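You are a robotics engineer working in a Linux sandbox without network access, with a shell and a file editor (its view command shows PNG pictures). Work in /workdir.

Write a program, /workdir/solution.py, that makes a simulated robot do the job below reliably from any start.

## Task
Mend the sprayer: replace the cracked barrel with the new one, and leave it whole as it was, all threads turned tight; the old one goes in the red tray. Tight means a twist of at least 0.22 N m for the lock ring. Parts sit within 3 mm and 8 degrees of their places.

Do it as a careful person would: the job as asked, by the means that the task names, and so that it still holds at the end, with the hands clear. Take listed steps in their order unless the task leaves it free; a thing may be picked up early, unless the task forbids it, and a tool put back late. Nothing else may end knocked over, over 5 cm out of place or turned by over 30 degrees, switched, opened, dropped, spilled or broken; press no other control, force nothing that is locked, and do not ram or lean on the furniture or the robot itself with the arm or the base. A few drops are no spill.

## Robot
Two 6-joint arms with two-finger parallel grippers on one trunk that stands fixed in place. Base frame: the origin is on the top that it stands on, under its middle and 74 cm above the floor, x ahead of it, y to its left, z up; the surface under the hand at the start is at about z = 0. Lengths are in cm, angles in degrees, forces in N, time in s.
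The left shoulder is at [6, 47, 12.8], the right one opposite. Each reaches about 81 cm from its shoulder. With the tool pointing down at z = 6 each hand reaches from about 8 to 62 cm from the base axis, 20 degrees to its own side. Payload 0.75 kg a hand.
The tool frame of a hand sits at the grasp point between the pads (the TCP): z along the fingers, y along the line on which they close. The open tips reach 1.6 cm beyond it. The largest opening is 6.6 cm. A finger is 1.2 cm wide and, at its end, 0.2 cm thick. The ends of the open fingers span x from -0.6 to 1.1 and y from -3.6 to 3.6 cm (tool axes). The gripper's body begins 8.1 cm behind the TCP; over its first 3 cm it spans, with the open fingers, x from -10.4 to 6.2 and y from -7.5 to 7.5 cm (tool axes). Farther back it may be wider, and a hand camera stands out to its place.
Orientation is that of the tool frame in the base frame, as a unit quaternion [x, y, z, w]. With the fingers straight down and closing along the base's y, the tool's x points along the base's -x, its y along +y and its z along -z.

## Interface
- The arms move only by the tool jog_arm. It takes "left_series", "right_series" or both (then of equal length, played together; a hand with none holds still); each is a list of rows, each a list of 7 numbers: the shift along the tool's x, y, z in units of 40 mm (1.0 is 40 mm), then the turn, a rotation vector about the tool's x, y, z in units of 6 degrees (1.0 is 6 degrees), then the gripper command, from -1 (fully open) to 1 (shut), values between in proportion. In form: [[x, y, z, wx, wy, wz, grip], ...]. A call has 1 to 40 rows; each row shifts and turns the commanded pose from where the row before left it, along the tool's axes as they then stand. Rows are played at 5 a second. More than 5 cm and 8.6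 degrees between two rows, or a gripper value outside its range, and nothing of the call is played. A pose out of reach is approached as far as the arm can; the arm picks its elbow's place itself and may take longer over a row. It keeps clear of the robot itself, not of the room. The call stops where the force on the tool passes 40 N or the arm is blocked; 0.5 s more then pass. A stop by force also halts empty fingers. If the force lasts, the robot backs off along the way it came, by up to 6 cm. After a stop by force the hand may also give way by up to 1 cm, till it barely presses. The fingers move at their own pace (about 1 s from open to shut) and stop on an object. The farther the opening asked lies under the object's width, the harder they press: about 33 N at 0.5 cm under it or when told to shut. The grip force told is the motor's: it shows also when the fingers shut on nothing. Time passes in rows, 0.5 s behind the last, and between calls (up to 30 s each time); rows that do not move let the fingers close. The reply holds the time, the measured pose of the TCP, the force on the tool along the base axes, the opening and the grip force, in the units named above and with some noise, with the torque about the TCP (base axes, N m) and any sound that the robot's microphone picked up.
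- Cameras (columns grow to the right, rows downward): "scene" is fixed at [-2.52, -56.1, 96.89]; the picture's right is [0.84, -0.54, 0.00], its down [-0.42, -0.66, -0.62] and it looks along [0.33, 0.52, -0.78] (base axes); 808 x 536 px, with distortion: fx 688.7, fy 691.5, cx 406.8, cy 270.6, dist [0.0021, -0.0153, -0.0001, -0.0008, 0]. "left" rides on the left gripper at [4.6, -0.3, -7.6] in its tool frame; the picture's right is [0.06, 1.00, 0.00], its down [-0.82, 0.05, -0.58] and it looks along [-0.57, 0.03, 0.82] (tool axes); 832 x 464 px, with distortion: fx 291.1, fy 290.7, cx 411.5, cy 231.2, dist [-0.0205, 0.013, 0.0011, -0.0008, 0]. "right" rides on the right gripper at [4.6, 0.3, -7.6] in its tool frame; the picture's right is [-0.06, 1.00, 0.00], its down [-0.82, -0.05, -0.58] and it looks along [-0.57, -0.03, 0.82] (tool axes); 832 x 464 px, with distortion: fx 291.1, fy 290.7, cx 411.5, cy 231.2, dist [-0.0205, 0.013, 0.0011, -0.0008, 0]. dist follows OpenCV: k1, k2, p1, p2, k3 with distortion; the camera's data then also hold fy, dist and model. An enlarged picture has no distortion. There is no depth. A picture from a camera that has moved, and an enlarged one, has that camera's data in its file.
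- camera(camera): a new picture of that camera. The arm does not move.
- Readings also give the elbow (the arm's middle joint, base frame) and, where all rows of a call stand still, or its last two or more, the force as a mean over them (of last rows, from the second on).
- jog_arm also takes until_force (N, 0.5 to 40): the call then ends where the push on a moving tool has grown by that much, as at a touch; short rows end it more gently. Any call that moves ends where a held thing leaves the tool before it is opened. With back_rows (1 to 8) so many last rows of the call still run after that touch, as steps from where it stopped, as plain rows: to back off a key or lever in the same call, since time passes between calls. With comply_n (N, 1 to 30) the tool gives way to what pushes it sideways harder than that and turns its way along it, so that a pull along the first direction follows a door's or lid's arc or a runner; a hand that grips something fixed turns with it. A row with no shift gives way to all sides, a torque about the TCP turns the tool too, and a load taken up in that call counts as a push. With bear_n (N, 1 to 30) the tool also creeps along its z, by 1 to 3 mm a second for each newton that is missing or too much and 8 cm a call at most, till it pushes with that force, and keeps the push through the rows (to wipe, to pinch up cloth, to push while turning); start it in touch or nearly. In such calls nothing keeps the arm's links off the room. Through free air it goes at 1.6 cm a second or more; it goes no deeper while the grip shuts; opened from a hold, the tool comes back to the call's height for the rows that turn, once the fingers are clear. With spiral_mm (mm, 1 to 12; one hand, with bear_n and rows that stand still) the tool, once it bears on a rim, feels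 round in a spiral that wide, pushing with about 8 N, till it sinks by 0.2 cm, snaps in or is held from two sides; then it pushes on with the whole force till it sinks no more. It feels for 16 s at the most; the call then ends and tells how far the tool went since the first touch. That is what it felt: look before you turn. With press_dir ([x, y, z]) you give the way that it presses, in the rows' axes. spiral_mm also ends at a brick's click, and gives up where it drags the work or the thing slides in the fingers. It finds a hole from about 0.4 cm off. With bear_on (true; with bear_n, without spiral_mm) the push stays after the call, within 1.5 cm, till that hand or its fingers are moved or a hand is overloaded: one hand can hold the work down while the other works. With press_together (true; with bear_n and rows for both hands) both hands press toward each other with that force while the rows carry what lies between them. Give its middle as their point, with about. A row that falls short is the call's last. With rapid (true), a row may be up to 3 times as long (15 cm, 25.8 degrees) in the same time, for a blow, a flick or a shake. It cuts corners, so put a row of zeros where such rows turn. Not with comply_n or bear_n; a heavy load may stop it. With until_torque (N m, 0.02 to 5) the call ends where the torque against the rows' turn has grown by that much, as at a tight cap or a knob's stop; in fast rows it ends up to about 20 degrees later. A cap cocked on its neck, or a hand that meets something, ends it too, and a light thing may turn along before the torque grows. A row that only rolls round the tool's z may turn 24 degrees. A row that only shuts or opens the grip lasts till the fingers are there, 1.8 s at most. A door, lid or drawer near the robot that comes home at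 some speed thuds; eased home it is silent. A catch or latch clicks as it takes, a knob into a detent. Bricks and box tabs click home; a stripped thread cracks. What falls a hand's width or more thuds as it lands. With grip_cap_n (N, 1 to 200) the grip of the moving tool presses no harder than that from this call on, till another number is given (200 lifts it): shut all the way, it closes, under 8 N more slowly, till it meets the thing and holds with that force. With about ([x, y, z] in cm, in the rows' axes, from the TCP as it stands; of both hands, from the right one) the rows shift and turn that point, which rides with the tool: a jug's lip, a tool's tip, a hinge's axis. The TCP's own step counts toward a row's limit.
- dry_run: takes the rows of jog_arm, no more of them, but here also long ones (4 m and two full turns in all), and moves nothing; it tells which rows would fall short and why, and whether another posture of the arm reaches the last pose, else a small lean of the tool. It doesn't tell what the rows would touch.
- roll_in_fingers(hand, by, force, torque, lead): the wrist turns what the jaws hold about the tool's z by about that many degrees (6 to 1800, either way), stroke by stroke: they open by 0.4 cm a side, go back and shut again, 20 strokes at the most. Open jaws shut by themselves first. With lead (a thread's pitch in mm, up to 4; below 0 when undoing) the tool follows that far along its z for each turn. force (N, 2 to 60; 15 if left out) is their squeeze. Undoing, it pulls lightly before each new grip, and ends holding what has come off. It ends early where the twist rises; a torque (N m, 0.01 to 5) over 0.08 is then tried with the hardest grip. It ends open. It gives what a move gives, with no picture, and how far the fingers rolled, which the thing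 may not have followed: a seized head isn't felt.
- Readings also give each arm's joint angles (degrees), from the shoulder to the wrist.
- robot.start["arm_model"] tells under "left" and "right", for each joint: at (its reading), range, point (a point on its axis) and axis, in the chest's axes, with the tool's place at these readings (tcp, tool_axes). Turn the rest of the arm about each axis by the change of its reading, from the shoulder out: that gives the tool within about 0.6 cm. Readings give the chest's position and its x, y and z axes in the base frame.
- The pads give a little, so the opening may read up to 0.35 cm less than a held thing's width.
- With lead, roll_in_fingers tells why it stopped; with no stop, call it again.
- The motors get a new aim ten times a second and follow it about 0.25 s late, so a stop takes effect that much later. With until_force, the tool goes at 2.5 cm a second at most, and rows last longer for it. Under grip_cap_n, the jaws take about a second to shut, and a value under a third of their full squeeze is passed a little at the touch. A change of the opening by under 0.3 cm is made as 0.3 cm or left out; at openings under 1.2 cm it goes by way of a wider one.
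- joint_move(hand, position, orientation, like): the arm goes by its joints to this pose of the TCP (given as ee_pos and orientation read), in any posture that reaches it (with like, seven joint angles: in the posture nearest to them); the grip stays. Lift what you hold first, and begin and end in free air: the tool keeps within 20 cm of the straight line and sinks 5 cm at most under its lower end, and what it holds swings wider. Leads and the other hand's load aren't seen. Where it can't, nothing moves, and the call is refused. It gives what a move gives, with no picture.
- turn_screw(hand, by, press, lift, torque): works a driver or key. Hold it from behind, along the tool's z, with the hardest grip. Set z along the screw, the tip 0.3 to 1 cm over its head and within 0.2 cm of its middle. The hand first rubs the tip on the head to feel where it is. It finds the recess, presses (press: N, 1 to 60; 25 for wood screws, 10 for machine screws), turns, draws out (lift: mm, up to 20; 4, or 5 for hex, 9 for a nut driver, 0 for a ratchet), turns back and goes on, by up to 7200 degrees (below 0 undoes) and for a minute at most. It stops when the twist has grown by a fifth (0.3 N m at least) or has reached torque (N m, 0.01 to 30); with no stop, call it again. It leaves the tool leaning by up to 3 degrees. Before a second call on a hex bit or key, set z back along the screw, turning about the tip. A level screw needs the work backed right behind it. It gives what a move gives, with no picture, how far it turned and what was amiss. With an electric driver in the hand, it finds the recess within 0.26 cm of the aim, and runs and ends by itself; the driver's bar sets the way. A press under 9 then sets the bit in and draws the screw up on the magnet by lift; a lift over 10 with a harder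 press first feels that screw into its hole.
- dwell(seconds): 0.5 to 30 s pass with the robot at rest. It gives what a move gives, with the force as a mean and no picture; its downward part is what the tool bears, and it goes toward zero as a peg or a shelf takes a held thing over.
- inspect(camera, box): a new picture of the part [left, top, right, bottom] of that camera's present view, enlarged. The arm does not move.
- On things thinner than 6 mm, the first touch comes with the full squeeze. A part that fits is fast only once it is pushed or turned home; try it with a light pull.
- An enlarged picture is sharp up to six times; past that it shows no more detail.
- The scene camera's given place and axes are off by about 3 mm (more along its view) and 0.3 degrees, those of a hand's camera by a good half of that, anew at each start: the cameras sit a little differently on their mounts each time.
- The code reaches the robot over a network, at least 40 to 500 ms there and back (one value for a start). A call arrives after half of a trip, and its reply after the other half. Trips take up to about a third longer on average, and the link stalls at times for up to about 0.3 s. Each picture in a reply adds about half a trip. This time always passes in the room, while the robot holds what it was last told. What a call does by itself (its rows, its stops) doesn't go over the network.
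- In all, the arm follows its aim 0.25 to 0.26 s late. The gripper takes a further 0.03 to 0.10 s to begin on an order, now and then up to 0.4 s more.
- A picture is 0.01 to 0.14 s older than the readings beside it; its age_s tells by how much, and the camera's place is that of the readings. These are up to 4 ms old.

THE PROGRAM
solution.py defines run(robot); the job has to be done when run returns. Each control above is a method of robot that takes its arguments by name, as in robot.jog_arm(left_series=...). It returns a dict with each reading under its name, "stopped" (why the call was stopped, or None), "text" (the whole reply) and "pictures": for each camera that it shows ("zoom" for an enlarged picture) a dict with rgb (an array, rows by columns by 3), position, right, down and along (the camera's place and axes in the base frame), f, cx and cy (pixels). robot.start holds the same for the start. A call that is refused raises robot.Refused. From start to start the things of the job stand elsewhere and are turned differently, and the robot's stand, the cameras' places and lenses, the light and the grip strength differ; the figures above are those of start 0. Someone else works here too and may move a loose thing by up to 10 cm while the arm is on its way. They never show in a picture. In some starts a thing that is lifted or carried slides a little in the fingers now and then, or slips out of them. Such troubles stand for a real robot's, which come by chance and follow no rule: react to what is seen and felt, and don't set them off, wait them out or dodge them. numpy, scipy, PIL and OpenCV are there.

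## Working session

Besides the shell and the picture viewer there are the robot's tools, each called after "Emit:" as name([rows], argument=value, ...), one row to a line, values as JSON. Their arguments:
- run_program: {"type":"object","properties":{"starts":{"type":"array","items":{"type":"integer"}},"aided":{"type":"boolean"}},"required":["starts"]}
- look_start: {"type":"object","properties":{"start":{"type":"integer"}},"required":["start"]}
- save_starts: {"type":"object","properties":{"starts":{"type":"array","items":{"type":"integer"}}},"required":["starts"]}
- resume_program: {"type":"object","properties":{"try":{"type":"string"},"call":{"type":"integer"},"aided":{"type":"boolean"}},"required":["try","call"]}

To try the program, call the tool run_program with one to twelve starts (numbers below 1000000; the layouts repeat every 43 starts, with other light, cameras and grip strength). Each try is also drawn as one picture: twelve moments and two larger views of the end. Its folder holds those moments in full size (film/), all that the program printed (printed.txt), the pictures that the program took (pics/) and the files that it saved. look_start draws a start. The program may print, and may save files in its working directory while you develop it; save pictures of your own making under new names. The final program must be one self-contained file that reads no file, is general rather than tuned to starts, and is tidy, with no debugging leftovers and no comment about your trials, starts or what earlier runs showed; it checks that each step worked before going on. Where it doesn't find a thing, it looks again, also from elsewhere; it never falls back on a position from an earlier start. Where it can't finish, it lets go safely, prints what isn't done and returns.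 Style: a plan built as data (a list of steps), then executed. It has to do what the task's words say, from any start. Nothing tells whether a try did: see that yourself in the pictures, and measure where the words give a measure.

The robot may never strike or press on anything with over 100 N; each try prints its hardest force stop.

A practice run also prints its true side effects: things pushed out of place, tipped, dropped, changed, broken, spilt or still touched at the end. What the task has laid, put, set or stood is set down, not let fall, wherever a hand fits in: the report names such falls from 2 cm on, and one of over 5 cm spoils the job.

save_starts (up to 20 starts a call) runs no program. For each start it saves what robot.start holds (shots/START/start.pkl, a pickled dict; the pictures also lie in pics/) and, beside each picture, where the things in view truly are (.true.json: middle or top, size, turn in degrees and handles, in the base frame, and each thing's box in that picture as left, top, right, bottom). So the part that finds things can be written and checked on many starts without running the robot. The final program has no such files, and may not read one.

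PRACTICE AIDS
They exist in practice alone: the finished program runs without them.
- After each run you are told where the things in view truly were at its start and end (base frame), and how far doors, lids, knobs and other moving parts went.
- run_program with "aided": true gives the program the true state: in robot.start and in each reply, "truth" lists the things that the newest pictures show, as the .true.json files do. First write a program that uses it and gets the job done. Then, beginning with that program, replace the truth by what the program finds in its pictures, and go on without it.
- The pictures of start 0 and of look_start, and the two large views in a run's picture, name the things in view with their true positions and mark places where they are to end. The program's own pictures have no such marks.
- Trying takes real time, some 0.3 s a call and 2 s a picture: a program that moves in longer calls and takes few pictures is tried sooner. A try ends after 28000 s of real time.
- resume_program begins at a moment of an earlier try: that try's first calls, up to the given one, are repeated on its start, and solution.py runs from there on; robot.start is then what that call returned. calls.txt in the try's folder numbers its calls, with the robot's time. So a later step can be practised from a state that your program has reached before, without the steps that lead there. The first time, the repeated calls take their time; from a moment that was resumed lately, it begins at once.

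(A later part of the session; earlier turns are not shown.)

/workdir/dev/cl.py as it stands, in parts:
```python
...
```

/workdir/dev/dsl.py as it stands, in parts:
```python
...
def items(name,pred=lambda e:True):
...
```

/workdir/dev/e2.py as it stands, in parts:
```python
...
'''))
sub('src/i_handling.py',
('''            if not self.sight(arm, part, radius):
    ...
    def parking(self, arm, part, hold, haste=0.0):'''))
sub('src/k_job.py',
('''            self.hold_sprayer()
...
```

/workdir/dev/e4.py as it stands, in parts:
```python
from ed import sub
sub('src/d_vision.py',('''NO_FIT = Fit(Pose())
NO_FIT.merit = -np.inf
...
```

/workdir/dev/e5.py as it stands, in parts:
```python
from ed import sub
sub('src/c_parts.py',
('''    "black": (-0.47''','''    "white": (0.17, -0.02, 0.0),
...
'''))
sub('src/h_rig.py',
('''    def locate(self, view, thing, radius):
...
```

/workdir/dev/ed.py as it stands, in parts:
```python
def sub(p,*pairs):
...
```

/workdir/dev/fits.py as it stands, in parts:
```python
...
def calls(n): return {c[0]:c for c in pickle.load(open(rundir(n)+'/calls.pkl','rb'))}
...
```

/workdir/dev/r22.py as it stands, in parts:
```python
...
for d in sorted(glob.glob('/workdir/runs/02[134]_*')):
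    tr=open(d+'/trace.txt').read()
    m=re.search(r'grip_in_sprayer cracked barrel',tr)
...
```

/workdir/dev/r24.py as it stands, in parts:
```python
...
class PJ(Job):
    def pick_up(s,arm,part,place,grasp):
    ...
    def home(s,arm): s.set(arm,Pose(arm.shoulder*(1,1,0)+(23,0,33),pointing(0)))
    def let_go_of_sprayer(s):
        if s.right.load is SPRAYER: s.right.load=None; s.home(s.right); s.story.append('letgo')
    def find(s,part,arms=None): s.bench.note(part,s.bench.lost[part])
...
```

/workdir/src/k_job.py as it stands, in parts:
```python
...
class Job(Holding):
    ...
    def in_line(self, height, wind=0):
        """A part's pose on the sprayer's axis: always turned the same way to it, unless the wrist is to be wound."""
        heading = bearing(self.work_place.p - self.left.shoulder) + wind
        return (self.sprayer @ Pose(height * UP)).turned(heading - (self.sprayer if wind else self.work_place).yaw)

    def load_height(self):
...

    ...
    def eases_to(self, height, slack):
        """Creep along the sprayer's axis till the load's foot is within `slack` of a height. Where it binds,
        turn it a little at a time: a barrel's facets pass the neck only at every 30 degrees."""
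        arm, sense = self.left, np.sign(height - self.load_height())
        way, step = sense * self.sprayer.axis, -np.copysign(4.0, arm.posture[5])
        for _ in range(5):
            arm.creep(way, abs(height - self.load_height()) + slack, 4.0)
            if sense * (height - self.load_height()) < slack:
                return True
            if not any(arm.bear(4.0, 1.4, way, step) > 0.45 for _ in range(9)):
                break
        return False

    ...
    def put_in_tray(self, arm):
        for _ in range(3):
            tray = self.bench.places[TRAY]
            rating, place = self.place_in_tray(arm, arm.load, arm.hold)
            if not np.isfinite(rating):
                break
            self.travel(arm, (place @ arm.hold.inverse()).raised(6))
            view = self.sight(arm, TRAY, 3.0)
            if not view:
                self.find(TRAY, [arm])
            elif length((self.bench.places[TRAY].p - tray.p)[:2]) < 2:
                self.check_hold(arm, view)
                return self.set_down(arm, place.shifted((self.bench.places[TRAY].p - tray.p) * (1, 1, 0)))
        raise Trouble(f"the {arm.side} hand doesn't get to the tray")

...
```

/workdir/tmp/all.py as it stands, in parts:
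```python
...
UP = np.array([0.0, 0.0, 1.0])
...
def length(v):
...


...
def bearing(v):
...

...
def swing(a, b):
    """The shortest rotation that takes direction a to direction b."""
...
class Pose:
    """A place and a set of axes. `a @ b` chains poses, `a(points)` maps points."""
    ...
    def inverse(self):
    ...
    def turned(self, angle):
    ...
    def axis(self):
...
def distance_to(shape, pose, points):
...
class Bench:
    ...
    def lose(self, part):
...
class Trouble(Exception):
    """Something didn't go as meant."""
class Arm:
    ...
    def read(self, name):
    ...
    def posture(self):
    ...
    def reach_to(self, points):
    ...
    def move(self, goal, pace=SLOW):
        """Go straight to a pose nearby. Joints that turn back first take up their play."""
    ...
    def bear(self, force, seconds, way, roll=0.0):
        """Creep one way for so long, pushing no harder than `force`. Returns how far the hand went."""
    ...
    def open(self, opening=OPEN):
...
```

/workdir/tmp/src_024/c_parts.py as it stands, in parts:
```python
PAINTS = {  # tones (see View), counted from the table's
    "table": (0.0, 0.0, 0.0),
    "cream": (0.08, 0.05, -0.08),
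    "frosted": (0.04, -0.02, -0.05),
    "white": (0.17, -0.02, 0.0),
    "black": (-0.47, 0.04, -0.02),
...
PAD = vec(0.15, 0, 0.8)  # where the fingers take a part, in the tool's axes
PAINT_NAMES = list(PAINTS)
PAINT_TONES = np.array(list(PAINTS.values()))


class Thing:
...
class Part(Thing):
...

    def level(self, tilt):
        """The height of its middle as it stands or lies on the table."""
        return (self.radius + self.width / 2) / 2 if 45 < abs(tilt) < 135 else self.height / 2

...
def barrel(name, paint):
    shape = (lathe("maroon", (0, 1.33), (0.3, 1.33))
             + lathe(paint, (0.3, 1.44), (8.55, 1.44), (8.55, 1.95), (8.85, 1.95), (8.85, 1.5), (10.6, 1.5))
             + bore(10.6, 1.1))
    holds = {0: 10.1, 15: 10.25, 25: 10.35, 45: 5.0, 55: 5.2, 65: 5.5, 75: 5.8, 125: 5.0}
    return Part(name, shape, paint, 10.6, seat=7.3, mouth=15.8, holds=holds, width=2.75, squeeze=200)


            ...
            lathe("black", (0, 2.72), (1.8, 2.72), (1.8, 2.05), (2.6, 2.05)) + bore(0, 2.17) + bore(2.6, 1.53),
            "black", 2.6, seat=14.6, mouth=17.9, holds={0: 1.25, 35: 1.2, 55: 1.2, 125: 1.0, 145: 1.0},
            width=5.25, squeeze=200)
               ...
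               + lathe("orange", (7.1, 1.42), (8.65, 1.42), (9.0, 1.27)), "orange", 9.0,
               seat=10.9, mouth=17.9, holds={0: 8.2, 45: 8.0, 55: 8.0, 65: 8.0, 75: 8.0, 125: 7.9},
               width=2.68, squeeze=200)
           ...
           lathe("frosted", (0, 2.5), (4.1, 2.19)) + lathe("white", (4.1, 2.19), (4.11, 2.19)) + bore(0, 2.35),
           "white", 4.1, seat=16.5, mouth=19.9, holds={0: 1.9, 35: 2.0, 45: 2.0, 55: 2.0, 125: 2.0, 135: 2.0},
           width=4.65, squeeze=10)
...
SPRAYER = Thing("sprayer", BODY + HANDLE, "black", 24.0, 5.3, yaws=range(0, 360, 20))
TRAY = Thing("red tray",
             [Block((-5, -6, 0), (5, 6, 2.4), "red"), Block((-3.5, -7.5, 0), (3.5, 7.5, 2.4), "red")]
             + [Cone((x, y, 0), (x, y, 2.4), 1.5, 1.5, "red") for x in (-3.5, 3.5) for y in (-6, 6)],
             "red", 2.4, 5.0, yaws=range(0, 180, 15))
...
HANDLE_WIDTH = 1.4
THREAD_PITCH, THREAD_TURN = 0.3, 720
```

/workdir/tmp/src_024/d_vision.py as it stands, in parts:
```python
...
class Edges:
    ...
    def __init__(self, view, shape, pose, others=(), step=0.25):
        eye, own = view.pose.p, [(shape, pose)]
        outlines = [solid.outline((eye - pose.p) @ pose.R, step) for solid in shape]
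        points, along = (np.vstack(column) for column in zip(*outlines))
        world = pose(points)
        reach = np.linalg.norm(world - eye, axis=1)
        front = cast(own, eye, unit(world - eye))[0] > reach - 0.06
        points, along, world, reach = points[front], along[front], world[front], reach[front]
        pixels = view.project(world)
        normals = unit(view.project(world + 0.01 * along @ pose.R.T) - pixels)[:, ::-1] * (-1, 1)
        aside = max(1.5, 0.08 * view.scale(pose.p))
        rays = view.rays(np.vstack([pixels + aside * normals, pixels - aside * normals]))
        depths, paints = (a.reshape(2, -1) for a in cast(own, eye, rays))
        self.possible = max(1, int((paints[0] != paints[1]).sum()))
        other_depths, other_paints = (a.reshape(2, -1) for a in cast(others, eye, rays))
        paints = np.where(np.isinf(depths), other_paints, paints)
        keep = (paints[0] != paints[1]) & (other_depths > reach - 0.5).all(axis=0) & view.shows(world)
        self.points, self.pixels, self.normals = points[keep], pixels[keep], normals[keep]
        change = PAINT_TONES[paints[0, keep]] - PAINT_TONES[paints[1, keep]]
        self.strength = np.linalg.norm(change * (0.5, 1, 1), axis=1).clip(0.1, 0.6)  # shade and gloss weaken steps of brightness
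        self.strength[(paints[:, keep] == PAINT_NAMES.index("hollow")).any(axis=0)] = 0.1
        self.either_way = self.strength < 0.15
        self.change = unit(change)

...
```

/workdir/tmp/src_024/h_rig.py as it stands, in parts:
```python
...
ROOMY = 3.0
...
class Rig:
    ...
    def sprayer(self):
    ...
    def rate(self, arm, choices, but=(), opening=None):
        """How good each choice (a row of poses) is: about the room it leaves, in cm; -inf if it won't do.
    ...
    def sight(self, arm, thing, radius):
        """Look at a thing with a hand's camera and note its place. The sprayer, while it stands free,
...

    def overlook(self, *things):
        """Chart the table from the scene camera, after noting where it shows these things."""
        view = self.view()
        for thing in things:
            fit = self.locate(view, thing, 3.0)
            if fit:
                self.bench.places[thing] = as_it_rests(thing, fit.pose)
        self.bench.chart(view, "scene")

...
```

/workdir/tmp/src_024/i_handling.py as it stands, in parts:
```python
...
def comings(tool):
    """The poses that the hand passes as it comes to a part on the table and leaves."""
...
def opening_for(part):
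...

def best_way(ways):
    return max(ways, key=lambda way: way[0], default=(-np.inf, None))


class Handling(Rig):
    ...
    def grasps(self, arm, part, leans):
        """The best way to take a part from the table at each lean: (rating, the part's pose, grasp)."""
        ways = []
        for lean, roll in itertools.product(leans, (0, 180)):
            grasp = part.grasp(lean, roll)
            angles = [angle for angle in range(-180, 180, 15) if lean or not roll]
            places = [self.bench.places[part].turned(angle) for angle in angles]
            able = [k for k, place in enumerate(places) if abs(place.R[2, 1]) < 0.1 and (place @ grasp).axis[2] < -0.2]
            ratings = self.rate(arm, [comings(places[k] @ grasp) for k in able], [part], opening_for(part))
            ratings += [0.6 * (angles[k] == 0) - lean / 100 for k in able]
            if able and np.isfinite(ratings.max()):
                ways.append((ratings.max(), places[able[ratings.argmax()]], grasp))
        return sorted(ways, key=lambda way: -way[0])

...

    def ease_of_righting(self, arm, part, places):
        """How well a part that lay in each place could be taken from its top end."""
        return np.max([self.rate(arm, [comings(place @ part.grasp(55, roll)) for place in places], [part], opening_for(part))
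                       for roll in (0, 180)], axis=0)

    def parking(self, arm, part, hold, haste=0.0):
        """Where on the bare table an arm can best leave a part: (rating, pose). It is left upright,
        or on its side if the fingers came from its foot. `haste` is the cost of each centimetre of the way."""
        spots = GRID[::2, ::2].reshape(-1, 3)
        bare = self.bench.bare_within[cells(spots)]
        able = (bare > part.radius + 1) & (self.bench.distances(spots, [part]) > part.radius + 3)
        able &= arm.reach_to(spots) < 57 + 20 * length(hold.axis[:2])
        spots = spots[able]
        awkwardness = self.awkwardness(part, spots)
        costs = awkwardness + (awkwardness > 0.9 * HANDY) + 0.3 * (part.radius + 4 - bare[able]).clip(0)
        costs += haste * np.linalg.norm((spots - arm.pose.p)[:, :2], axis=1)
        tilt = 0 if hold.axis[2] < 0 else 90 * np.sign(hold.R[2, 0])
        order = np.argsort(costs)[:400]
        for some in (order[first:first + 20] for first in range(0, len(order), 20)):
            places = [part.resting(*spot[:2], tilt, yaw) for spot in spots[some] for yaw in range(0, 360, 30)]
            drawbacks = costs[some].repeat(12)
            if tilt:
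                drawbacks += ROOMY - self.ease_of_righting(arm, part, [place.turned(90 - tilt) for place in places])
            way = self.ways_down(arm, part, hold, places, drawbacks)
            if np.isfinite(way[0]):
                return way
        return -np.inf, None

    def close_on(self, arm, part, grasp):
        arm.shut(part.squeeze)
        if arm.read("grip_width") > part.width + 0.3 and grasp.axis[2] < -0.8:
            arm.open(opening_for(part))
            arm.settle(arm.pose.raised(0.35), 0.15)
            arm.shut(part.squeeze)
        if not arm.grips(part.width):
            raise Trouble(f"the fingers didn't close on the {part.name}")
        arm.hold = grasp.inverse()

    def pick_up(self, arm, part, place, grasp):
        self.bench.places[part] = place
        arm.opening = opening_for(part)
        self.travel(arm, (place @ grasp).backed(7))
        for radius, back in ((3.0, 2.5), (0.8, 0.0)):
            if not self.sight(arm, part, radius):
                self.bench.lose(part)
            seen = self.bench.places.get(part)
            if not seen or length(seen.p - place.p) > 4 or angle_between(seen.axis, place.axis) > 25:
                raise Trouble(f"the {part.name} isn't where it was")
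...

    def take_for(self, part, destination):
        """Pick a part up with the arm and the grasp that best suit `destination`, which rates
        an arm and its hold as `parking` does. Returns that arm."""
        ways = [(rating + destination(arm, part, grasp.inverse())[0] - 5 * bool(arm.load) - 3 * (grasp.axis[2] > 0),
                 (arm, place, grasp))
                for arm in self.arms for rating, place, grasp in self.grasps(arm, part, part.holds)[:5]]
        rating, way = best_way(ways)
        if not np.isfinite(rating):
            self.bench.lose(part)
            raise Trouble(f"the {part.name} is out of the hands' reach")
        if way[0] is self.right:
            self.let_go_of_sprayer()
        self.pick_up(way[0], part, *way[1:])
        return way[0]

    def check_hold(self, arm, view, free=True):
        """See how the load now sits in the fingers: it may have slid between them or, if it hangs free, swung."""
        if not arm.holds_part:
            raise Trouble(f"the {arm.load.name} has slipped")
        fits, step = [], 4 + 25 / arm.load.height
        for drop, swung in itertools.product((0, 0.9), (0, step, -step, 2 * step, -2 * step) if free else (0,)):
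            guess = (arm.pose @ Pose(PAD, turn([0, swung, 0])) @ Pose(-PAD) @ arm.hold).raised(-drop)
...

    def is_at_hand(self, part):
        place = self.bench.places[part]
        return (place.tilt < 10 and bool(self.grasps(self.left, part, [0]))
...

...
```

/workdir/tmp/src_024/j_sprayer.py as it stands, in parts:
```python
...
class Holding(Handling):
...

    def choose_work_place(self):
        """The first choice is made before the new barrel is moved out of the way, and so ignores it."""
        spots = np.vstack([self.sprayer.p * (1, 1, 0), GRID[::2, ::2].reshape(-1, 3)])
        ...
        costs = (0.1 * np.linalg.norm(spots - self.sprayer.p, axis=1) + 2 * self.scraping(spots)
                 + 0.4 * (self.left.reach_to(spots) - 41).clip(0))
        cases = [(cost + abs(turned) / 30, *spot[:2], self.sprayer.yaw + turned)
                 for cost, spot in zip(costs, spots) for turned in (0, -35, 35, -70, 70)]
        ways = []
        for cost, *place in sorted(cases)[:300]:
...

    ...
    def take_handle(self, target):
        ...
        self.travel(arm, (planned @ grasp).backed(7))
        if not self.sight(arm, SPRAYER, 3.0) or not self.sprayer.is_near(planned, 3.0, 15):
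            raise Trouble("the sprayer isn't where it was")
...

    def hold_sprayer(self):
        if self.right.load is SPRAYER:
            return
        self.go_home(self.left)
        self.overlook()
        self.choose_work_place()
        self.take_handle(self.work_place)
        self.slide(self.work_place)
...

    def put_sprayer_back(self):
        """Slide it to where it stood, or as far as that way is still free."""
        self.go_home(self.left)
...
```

```bash
cd /workdir/runs; grep -H "TROUBLE" 02[0134]_*/trace.txt | sed 's/\/trace.txt//' | cut -c1-170 | awk -F: '{k=$1; if(c[k]++<3) print}'; echo; awk '/STEP 12/,/STEP 13/' 024_start50/trace.txt | cut -c1-220 | head -60; awk '/STEP 9/,/STEP 10/' 024_start51/trace.txt | cut -c1-220 | head -30
```

```text
021_start12:139  264.8   TROUBLE the left arm was stopped: stopped in row 10 (left hand): the force on the tool passed its limit at 40 N (the readings are from after the 
021_start12:215  383.7   TROUBLE the new barrel doesn't go in
021_start12:248  430.7   TROUBLE the new barrel doesn't go in
021_start13: 23   42.8     TROUBLE the right arm was stopped: stopped in row 6 (right hand): the held thing left the tool; the commanded pose is now the measured one
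021_start15:134  249.9    TROUBLE the left arm was stopped: stopped in row 13 (left hand): the force on the tool passed its limit at 40 N (the readings are from after the
021_start15:181  326.7    TROUBLE the left arm was stopped: stopped in row 17 (left hand): the arm was blocked (hand on something outside); the commanded pose is now the 
021_start15:192  346.4    TROUBLE the left arm was stopped: stopped in row 21 (left hand): the force on the tool passed its limit at 40 N (the readings are from after the
021_start17: 84  157.2    TROUBLE the left arm was stopped: stopped in row 16 (left hand): the force on the tool passed its limit at 45 N (the readings are from after the
021_start17: 86  159.3    TROUBLE the left arm was stopped: stopped in row 4 (left hand): the force on the tool passed its limit at 45 N (the readings are from after the 
021_start17: 88  161.4    TROUBLE the left arm was stopped: stopped in row 4 (left hand): the force on the tool passed its limit at 40 N (the readings are from after the 
021_start3:193  423.9   TROUBLE the new barrel doesn't go in
021_start4:200  347.1   TROUBLE the new barrel doesn't go in
021_start4:226  381.9   TROUBLE the new barrel doesn't go in
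021_start4:251  415.8   TROUBLE the new barrel doesn't go in
021_start5:175  341.3   TROUBLE the lock ring isn't where it was
021_start9:172  337.6   TROUBLE the new barrel doesn't go in
023_start16:192  365.2    TROUBLE the left arm was stopped: stopped in row 3 (left hand): the force on the tool passed its limit at 62 N (the readings are from after the 
023_start16:201  375.7    TROUBLE the left arm was stopped: stopped in row 3 (left hand): the force on the tool passed its limit at 60 N (the readings are from after the 
023_start16:205  379.6   TROUBLE the lock ring isn't where it was
023_start53:176  308.5   TROUBLE the lock ring isn't where it was
023_start53:183  323.7    TROUBLE the lock ring isn't where it was
023_start53:225  401.2    TROUBLE the lock ring isn't where it was
024_start46:271  521.3    TROUBLE the left arm finds no clear way to [21.9  8.7 28.5]
024_start46:283  541.7   TROUBLE the plunger is out of the hands' reach
024_start46:287  549.5   TROUBLE the plunger is out of the hands' reach
024_start47:275  533.8    TROUBLE the left arm finds no clear way to [14.6  5.9 28.7]
024_start47:287  554.3   TROUBLE the plunger is out of the hands' reach
024_start47:291  561.8   TROUBLE the plunger is out of the hands' reach
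024_start50:276  507.6    TROUBLE the left arm was stopped: stopped in row 3 (left hand): the force on the tool passed its limit at 42 N (the readings are from after the 
024_start50:280  511.3   TROUBLE the dosing cup isn't where it was
024_start51:184  395.5   TROUBLE the lock ring isn't where it was
024_start58:158  305.6   TROUBLE the cracked barrel sticks in the sprayer
024_start58:172  326.6   TROUBLE the fingers didn't close on the cracked barrel
024_start58:185  342.2   TROUBLE the fingers didn't close on the cracked barrel

270  498.2  === STEP 12 put on the dosing cup real 872 s
270  498.2  look_for dosing cup
270  498.2  bring dosing cup
270  498.2  pick_up L dosing cup <[ 7.95 23.06 -0.04] y-90 t0.0> <[0.15 0.   2.7 ] y180 t180.0>
271  501.6   travel L <[ 7.95 22.91  9.66] y90 t180.0> off [ 0.09 -0.41  0.14] 0.3 q [-85. -16. 132.   0.  63.   5.]
272  501.6   locate dosing cup m0.94 q0.96 s1.00 [ 6.47 24.4   1.98] y-90.4 t0.3 TRUE [3.0, 27.0, 2.1] y-107 t0
276  507.6      NOTE jog_arm ['stopped in row 3 (left hand): the force on the tool passed its limit at 42 N (the readings are from after the stop); the commanded pose is now the measured one']
276  507.6    TROUBLE the left arm was stopped: stopped in row 3 (left hand): the force on the tool passed its limit at 42 N (the readings are from after the stop); the commanded pose is now the measured one
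276  507.6  PRINT put on the dosing cup: the left arm was stopped: stopped in row 3 (left hand): the force on the tool passed its limit at 42 N (the readings are from after the stop); the commanded pose is now the measur
276  507.6  recover
277  508.4   open L [] None [ 6.51 23.78  5.7 ] w6.56 F[-0.1  1.2  7.2] tw0.06 q6 1.2
278  510.4  === STEP 12 put on the dosing cup real 891 s
278  510.4  look_for dosing cup
278  510.4  bring dosing cup
278  510.4  pick_up L dosing cup <[ 6.47 24.4  -0.07] y-90 t0.0> <[0.15 0.   2.7 ] y180 t180.0>
279  511.3   travel L <[ 6.47 24.25  9.63] y90 t180.0> off [ 0.05 -0.41  0.73] 1.2 q [-89. -20. 135.   0.  64.   2.]
280  511.3    hunt dosing cup q0.00 s0.00 <[0. 0. 0.] y0 t0.0> 1.1s
280  511.3   locate dosing cup m0.45 q0.47 s1.00 [ 4.39 23.53  1.72] y-90.4 t4.5 TRUE [2.0, 27.3, 2.1] y-112 t0
280  511.3   TROUBLE the dosing cup isn't where it was
280  511.3  PRINT put on the dosing cup: the dosing cup isn't where it was
280  511.3  recover
281  514.5   open L [] None [ 6.52 23.87 10.33] w6.56 F[0.2 0.4 1.7] tw0.03 q6 1.9
282  516.6  === STEP 12 put on the dosing cup real 902 s
282  516.6  look_for dosing cup
282  516.6   find dosing cup
283  518.6    travel L <[ 6.22 36.39 21.  ] y91 t180.0> off [ 0.23 -0.13  0.59] 1.6 q [-87. -51. 131.  -0.  98.   2.]
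284  518.6     hunt dosing cup q1.00 s1.00 <[ 2.27 27.33 -0.05] y0 t0.1> 1.6s
284  518.6    locate dosing cup m0.95 q1.00 s1.00 [ 2.27 27.33  2.  ] y0.0 t0.1 TRUE [2.0, 27.3, 2.1] y-112 t0
284  518.6  bring dosing cup
284  518.6  pick_up L dosing cup <[ 2.27 27.33 -0.05] y0 t0.0> <[0.15 0.   2.7 ] y180 t180.0>
285  524.1   travel L <[ 2.42 27.33  9.65] y-180 t180.0> off [ 0.02 -0.06 -0.01] 0.1 q [-100.  -24.  140.    0.   64. -100.]
286  524.1   locate dosing cup m0.89 q0.90 s1.00 [ 2.31 27.23  2.16] y0.0 t0.9 TRUE [2.0, 27.3, 2.1] y-112 t0
288  527.2   settle L 1 calls off [-0.15 -0.07 -0.23] 0.6
289  527.2   locate dosing cup m0.92 q0.92 s1.00 [ 2.38 27.24  2.05] y-0.3 t1.0 TRUE [2.0, 27.3, 2.1] y-112 t0
291  530.6   settle L 1 calls off [-0.02 -0.08  0.11] 0.2
292  533.0   shut L [10] None [ 2.51 27.22  2.69] w4.62 F[1.3 2.3 1.5] tw0.00 q6 -100.3
293  534.8  insert dosing cup
294  538.7   travel L <[18.23  8.95 25.12] y108 t179.9> off [-0.04 -0.17  0.56] 0.5 q [-72.   8.  74.  -1.  98.  -0.]
295  538.7   locate sprayer m0.80 q0.94 s0.45 [18.2   8.9   7.87] y-87.8 t0.6 TRUE [17.7, 8.7, 7.9] y-88 t0
295  538.7   hold q0.97 s0.67 /1 foot [ 0.22 -0.03  2.68] axis [ -0.84   0.59 -57.29] mid [18.12  8.96 25.05] TRUE [17.5, 8.8, 25.1] y176 t1 h 23.03
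296  540.5   settle L 1 calls off [-0.03  0.2  -0.16] 0.4
297  540.5   locate sprayer m0.82 q0.96 s0.45 [18.2   8.92  7.85] y-87.8 t0.6 TRUE [17.7, 8.7, 7.9] y-88 t0
297  540.5   hold q0.98 s0.65 /1 foot [ 0.22 -0.04  2.68] axis [ -0.91   0.65 -57.29] mid [18.22  9.36 23.56] TRUE [17.6, 9.2, 23.6] y176 t1 h 21.56
299  542.9   settle L 2 calls off [ 0.01  0.02 -0.12] 0.4
299  542.9   eases_to 16.50 0.55
301  548.1    bear L [4.00 3.95] 3.81 [18.26  8.9  19.15] w4.69 F[ 1.3 -1.7  6.2] tw0.00 q6 -0.2
302  550.1    bear L [4.00 1.57] 0.03 [18.26  8.9  19.12] w4.73 F[ 2.5 -5.7 13.4] tw-0.09 q6 -0.2
303  551.5   open L [] None [18.28  8.91 19.13] w6.60 F[-0.9  1.8 -1.8] tw0.01 q6 -0.1
305  553.6  locate sprayer m0.92 q0.92 s0.91 [18.17  8.92  7.84] y-88.1 t0.2 TRUE [17.7, 8.7, 7.9] y-88 t0
305  553.6  spot dosing cup 16.5 q0.94 h16.50 t1; q0.92 h16.53 t1; q0.85 h16.84 t3; q0.49 h18.64 t4; q0.44 h19.39 t4; TRUE [17.6, 8.9, 18.5] y176 t0
305  553.6  PRINT done: put on the dosing cup
305  553.6  === STEP 13 slide the sprayer back real 971 s
182  389.3  === STEP 9 put on the lock ring real 637 s
182  389.3  look_for lock ring
182  389.3  bring lock ring
182  389.3  pick_up L lock ring <[21.92 69.03  0.  ] y60 t0.0> <[0.15 0.   2.05] y180 t180.0>
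183  395.5   travel L <[21.99 69.17  9.05] y-120 t180.0> off [ 0.26 -0.72 -0.25] 1.8 q [ 54.  -9. 128.  -1.  62.  -5.]
184  395.5    hunt lock ring q0.92 s0.29 <[15.74 63.9   0.11] y0 t1.0> 0.5s
184  395.5   locate lock ring m0.05 q0.05 s0.64 [20.35 74.6   1.52] y60.1 t0.1 TRUE [15.0, 63.4, 1.3] y26 t0
184  395.5   TROUBLE the lock ring isn't where it was
184  395.5  PRINT put on the lock ring: the lock ring isn't where it was
184  395.5  recover
185  398.0   open L [] None [22.23 68.44  8.75] w6.58 F[0.5 0.4 4.3] tw-0.02 q6 -5.5
186  400.2  === STEP 9 put on the lock ring real 655 s
186  400.2  look_for lock ring
186  400.2   find lock ring
187  402.3    travel L <[14.89 59.31 21.  ] y-126 t180.0> off [0.03 0.08 0.42] 1.6 q [ 54. -41. 127.   0.  92.  -0.]
188  402.3     hunt lock ring q0.99 s1.00 <[14.61 63.38 -0.21] y0 t1.1> 1.0s
188  402.3    locate lock ring m0.91 q0.99 s1.00 [14.61 63.36  1.09] y0.0 t1.1 TRUE [15.0, 63.4, 1.3] y26 t0
188  402.3  bring lock ring
188  402.3  pick_up L lock ring <[14.61 63.36 -0.21] y0 t0.0> <[0.15 0.   2.05] y180 t180.0>
189  406.6   travel L <[14.76 63.36  8.84] y-180 t180.0> off [-0.14 -0.02  0.24] 0.2 q [ 62. -28. 143.   0.  64.  62.]
190  406.6   locate lock ring m0.95 q0.95 s1.00 [14.8  63.26  1.1 ] y0.0 t0.6 TRUE [15.0, 63.4, 1.3] y26 t0
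192  410.2   settle L 1 calls off [ 0.02  0.07 -0.03] 0.2
193  410.2   locate lock ring m0.91 q0.91 s1.00 [14.88 63.24  1.25] y0.0 t0.3 TRUE [15.0, 63.4, 1.3] y26 t0
195  413.4   settle L 1 calls off [ 0.16 -0.09  0.07] 0.4
196  415.2   shut L [200] None [15.21 63.09  2.04] w5.36 F[1.2 0.6 5.6] tw0.06 q6 60.4
197  417.2  insert lock ring
198  424.6   travel L <[23.49 10.64 22.33] y117 t179.6> off [ 0.35  0.51 -1.04] 2.0 q [-64.   9.  82.   1.  91.  -1.]
199  424.6   locate sprayer m0.68 q0.80 s0.44 [23.41 10.52  7.83] y-84.8 t0.3 TRUE [23.8, 10.9, 7.9] y-85 t0
199  424.6   hold q0.91 s0.82 /1 foot [ 0.39 -0.05  1.96] axis [ -0.38  -0.44 -57.3 ] mid [23.61 11.48 20.63] TRUE [24.1, 11.9, 20.6] y-38 t3 h 19.40
200  426.9   settle L 1 calls off [ 0.09 -0.06 -0.02] 0.4
```

```bash
cd /workdir/dev; python3 fits.py 24.50 272 -full; python3 cl.py 24.50 271 277 | cut -c1-250; python3 - <<'E'
import pickle
C={c[0]:c for c in pickle.load(open('/workdir/runs/024_start50/calls.pkl','rb'))}
for k in (272,280): print(k,C[k][3]['time'],{a:b for a,b in C[k][3]['pictures']['left'].items() if a in('age_s',)},[t for t in C[k][3]['truth'] if 'cup' in t['name']])
E
```

```text
1
271 501.6 jog l 9 [15.41 -5.43 14.92  0.01  0.85 16.93]  -> [ 7.55 22.79  9.94] F [ 0.7 -8.1  0.6] M [ 0.2  -0.04 -0.03] w 6.56 q6 -3.9 
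272 camera {'camera': 'left'}
273 503.8 jog l 6 [ 1.81 -1.35  4.15 -0.11  1.22 -0.23]  -> [ 6.14 24.58  6.28] F [ 0.4 -0.7  4.7] M [ 0.22 -0.08 -0.08] w 6.56 q6 -0.9 
274 505.0 jog l 3 [-0.05 -0.07  1.03 -0.06 -0.14 -0.02]  -> [ 6.03 24.11  5.81] F [ 3.5  0.  20.6] M [ 0.32  0.6  -0.04] w 6.56 q6 -0.3 
275 506.2 jog l 3 [0.43 0.14 0.55 0.01 1.07 0.29]  -> [ 6.24 23.86  5.73] F [ 1.1 -1.5 30.1] M [ 0.41  0.82 -0.02] w 6.53 q6 -1.0 
276 507.6 jog l 3 [ 0.81 -0.25  0.48 -0.01  2.05  0.12]  -> [ 6.08 24.1   5.8 ] F [1.5 2.1 7.7] M [ 0.33  0.45 -0.02] w 6.56 q6 -0.2 stopped in row 3 (left hand): the force on the tool passed its limit a
277 508.4 jog l 1 [0. 0. 0. 0. 0. 0.]  -> [ 6.09 24.08  5.82] F [-0.1  1.2  7.2] M [0.31 0.42 0.05] w 6.56 q6 -0.2 Traceback (most recent call last):
  File "<stdin>", line 3, in <module>
KeyError: 'time'
```

View /workdir/tmp/a.png

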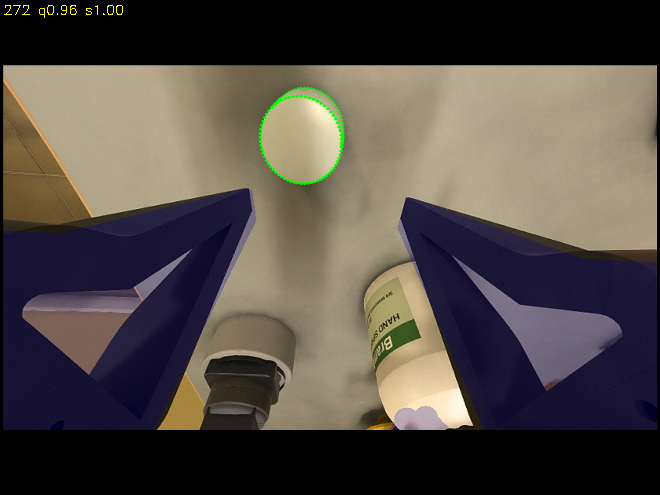

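```bash
cd /workdir/dev; python3 - <<'E'
from ed import sub
sub('src/d_vision.py',('''        paints = np.where(np.isinf(depths), other_paints, paints)
''','''        other_paints[other_paints == HOLLOW] = PAINT_NAMES.index("black")
        paints = np.where(np.isinf(depths), other_paints, paints)
'''),('(paints[:, keep] == PAINT_NAMES.index("hollow"))','(paints[:, keep] == HOLLOW)'))
sub('src/c_parts.py',('''PAINT_TONES = np.array(list(PAINTS.values()))
''','''PAINT_TONES = np.array(list(PAINTS.values()))
HOLLOW = PAINT_NAMES.index("hollow")
'''),
('75: 5.8, 125: 5.0}','75: 5.8, 90: 5.0, 125: 5.0}'),
('55: 1.2, 125: 1.0, 145: 1.0}','55: 1.2, 90: 1.0, 125: 1.0, 145: 1.0}'),
('75: 8.0, 125: 7.9}','75: 8.0, 90: 8.0, 125: 7.9}'),
('55: 2.0, 125: 2.0, 135: 2.0}','55: 2.0, 90: 2.0, 125: 2.0, 135: 2.0}'),
('''    def level(self, tilt):''','''    def hold_after(self, grasp):
        """Its pose in the tool's axes once the fingers have shut, which turns it square to them."""
        R = swing(grasp.R[:, 1], grasp.R[:, 1] * (1, 1, 0)) @ grasp.R
        return Pose(grasp(PAD) - R @ PAD, R).inverse()

    def level(self, tilt):'''),
('''THREAD_PITCH, THREAD_TURN''','''FACET = 30  # the barrels have twelve sides, and a corner toward the handle
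THREAD_PITCH, THREAD_TURN'''))

sub('src/h_rig.py',('''    def overlook(self, *things):''','''    def watch(self, arm, thing, radius):
        """Sight a thing, and do so again if it has shifted: it may still be on the move."""
        for _ in range(4):
            before, view = self.bench.places.get(thing), self.sight(arm, thing, radius)
            if not view or before and length((self.bench.places[thing].p - before.p)[:2]) < 0.9:
                break
        return view

    def overlook(self, *things):'''))

sub('src/i_handling.py',
('''        for lean, roll in itertools.product(leans, (0, 180)):
''','''        askew = [(90, roll) for roll in (25, -25, 155, -155) if 90 in leans]
        for lean, roll in [*itertools.product(leans, (0, 180)), *askew]:
'''),
('''- lean / 100 for k in able]''','''- lean / 100 - bool(roll % 180) for k in able]'''),
('''    def ease_of_righting(self, arm, part, places):
        """How well a part that lay in each place could be taken from its top end."""
        return np.max([self.rate(arm, [comings(place @ part.grasp(55, roll)) for place in places], [part], opening_for(part))
                       for roll in (0, 180)], axis=0)

''',''),
('''It is left upright,
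        or on its side if the fingers came from its foot. `haste` is the cost of each centimetre of the way."""''',
'''It is left upright if the
        fingers came from its top end, else lying so that they can. `haste` is the cost of each centimetre of the way."""'''),
('''        tilt = 0 if hold.axis[2] < 0 else 90 * np.sign(hold.R[2, 0])
''','''        tilt = 0 if can_stand(hold) else 90
'''),
('''                drawbacks += ROOMY - self.ease_of_righting(arm, part, [place.turned(90 - tilt) for place in places])
''','''                next_takes = [comings(place @ part.grasp(55)) for place in places]
                drawbacks += ROOMY - self.rate(arm, next_takes, [part], opening_for(part))
'''),
('''def best_way(ways):''','''def can_stand(hold):
    return hold.axis[2] < -0.1


def best_way(ways):'''),
('        arm.hold = grasp.inverse()\n','        arm.hold = part.hold_after(grasp)\n'),
('''        for radius, back in ((3.0, 2.5), (0.8, 0.0)):
            if not self.sight(arm, part, radius):''','''        for radius, back in ((3.0, 3.2), (0.8, 0.0)):
            if not self.watch(arm, part, radius):'''),
('''    def take_for(self, part, destination):
        """Pick a part up with the arm and the grasp that best suit `destination`, which rates
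        an arm and its hold as `parking` does. Returns that arm."""
        ways = [(rating + destination(arm, part, grasp.inverse())[0] - 5 * bool(arm.load) - 3 * (grasp.axis[2] > 0),
                 (arm, place, grasp))
                for arm in self.arms for rating, place, grasp in self.grasps(arm, part, part.holds)[:5]]
        rating, way = best_way(ways)
        if not np.isfinite(rating):
            self.bench.lose(part)
            raise Trouble(f"the {part.name} is out of the hands' reach")
        if way[0] is self.right:
            self.let_go_of_sprayer()
        self.pick_up(way[0], part, *way[1:])
        return way[0]
''','''    def way_to_take(self, part, destination):
        """The arm, the part's pose and the grasp that best suit `destination`, which rates an arm
        and its hold as `parking` does; None if there are none. Grasps that can stand the part up come first."""
        for leans in ([lean for lean in part.holds if lean < 90], [lean for lean in part.holds if lean >= 90]):
            rating, way = best_way([
                (rating + destination(arm, part, part.hold_after(grasp))[0] - 5 * bool(arm.load), (arm, place, grasp))
                for arm in self.arms for rating, place, grasp in self.grasps(arm, part, leans)[:5]])
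            if np.isfinite(rating):
                return way
        return None
'''))
p='/workdir/src/i_handling.py'; s=open(p).read(); i=s.index('\n    def is_at_hand(self, part):'); tail=s[i:]; open(p,'w').write(s[:i])
j=tail.index('\n    def let_go_of_sprayer'); bring,letgo=tail[:j],tail[j:]
sub('src/j_sprayer.py',
('''    def choose_work_place(self):
''','''    def choose_work_place(self, away_from=None):
'''),
('''                 + 0.4 * (self.left.reach_to(spots) - 41).clip(0))
''','''                 + 0.4 * (self.left.reach_to(spots) - 41).clip(0))
        if away_from:
            costs += 0.6 * (20 - distance_to(away_from.shape, self.bench.places[away_from], spots)).clip(0)
'''),
('if not self.sight(arm, SPRAYER, 3.0) or not','if not self.watch(arm, SPRAYER, 3.0) or not'),
('''
    def hold_sprayer(self):
''',letgo+'''
    def hold_sprayer(self, away_from=None):
'''),
('        self.choose_work_place()\n','        self.choose_work_place(away_from)\n'),
('''
    def put_sprayer_back(self):''','''
    def take_for(self, part, destination):
        """Pick a part up for a destination, first getting the right hand and the sprayer out of the way
        if that is needed. Returns the arm that has it."""
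        way = self.way_to_take(part, destination)
        if not way and self.right.load is SPRAYER:
            self.let_go_of_sprayer()
            way = self.way_to_take(part, destination)
        if not way and distance_to(part.shape, self.bench.places[part], self.sprayer.p[None])[0] < 18:
            self.hold_sprayer(away_from=part)
            self.let_go_of_sprayer()
            way = self.way_to_take(part, destination)
        if not way:
            self.bench.lose(part)
            raise Trouble(f"the {part.name} is out of the hands' reach")
        arm, place, grasp = way
        if arm is self.right:
            self.let_go_of_sprayer()
        self.pick_up(arm, part, place, grasp)
        return arm
'''+bring+'''
    def put_sprayer_back(self):'''))
sub('src/k_job.py',('view = self.sight(arm, TRAY, 3.0)','view = self.watch(arm, TRAY, 3.0)'),
('''        """A part's pose on the sprayer's axis: always turned the same way to it, unless the wrist is to be wound."""
        heading = bearing(self.work_place.p - self.left.shoulder) + wind
        return (self.sprayer @ Pose(height * UP)).turned(heading - (self.sprayer if wind else self.work_place).yaw)
''','''        """A part's pose on the sprayer's axis. Unless the wrist is to be wound, it is always turned the same way
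        to the sprayer, with the fingers square on a barrel's facets."""
        heading = bearing(self.work_place.p - self.left.shoulder)
        square = ((heading - self.work_place.yaw) // FACET + 0.5) * FACET
        return (self.sprayer @ Pose(height * UP)).turned(heading + wind - self.sprayer.yaw if wind else square)
'''),
('''        turn it a little at a time: a barrel's facets pass the neck only at every 30 degrees."""
        arm, sense = self.left, np.sign(height - self.load_height())
        way, step = sense * self.sprayer.axis, -np.copysign(4.0, arm.posture[5])
''','''        turn it to and fro, ever farther: a barrel passes the neck only with its facets in line."""
        arm, sense = self.left, np.sign(height - self.load_height())
        way = sense * self.sprayer.axis
'''),
('''arm.bear(4.0, 1.4, way, step) > 0.45 for _ in range(9)):''','''arm.bear(4.0, 1.4, way, 4.0 * k * (-1) ** k) > 0.45 for k in range(1, 9)):'''))
E
(timeout 550 python3 r24.py 1 100 > ../tmp/m1.txt 2>&1 & timeout 550 python3 r24.py 2 100 > ../tmp/m2.txt 2>&1; wait) ; tail -5 ../tmp/m1.txt
```

```text
    view = self.view()
  File "/workdir/tmp/all.py", line 1163, in view
    picture = self.robot.camera(camera=name)["pictures"][name]
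              ^^^^^^^^^^^^^^^^^
AttributeError: 'NoneType' object has no attribute 'camera'
```

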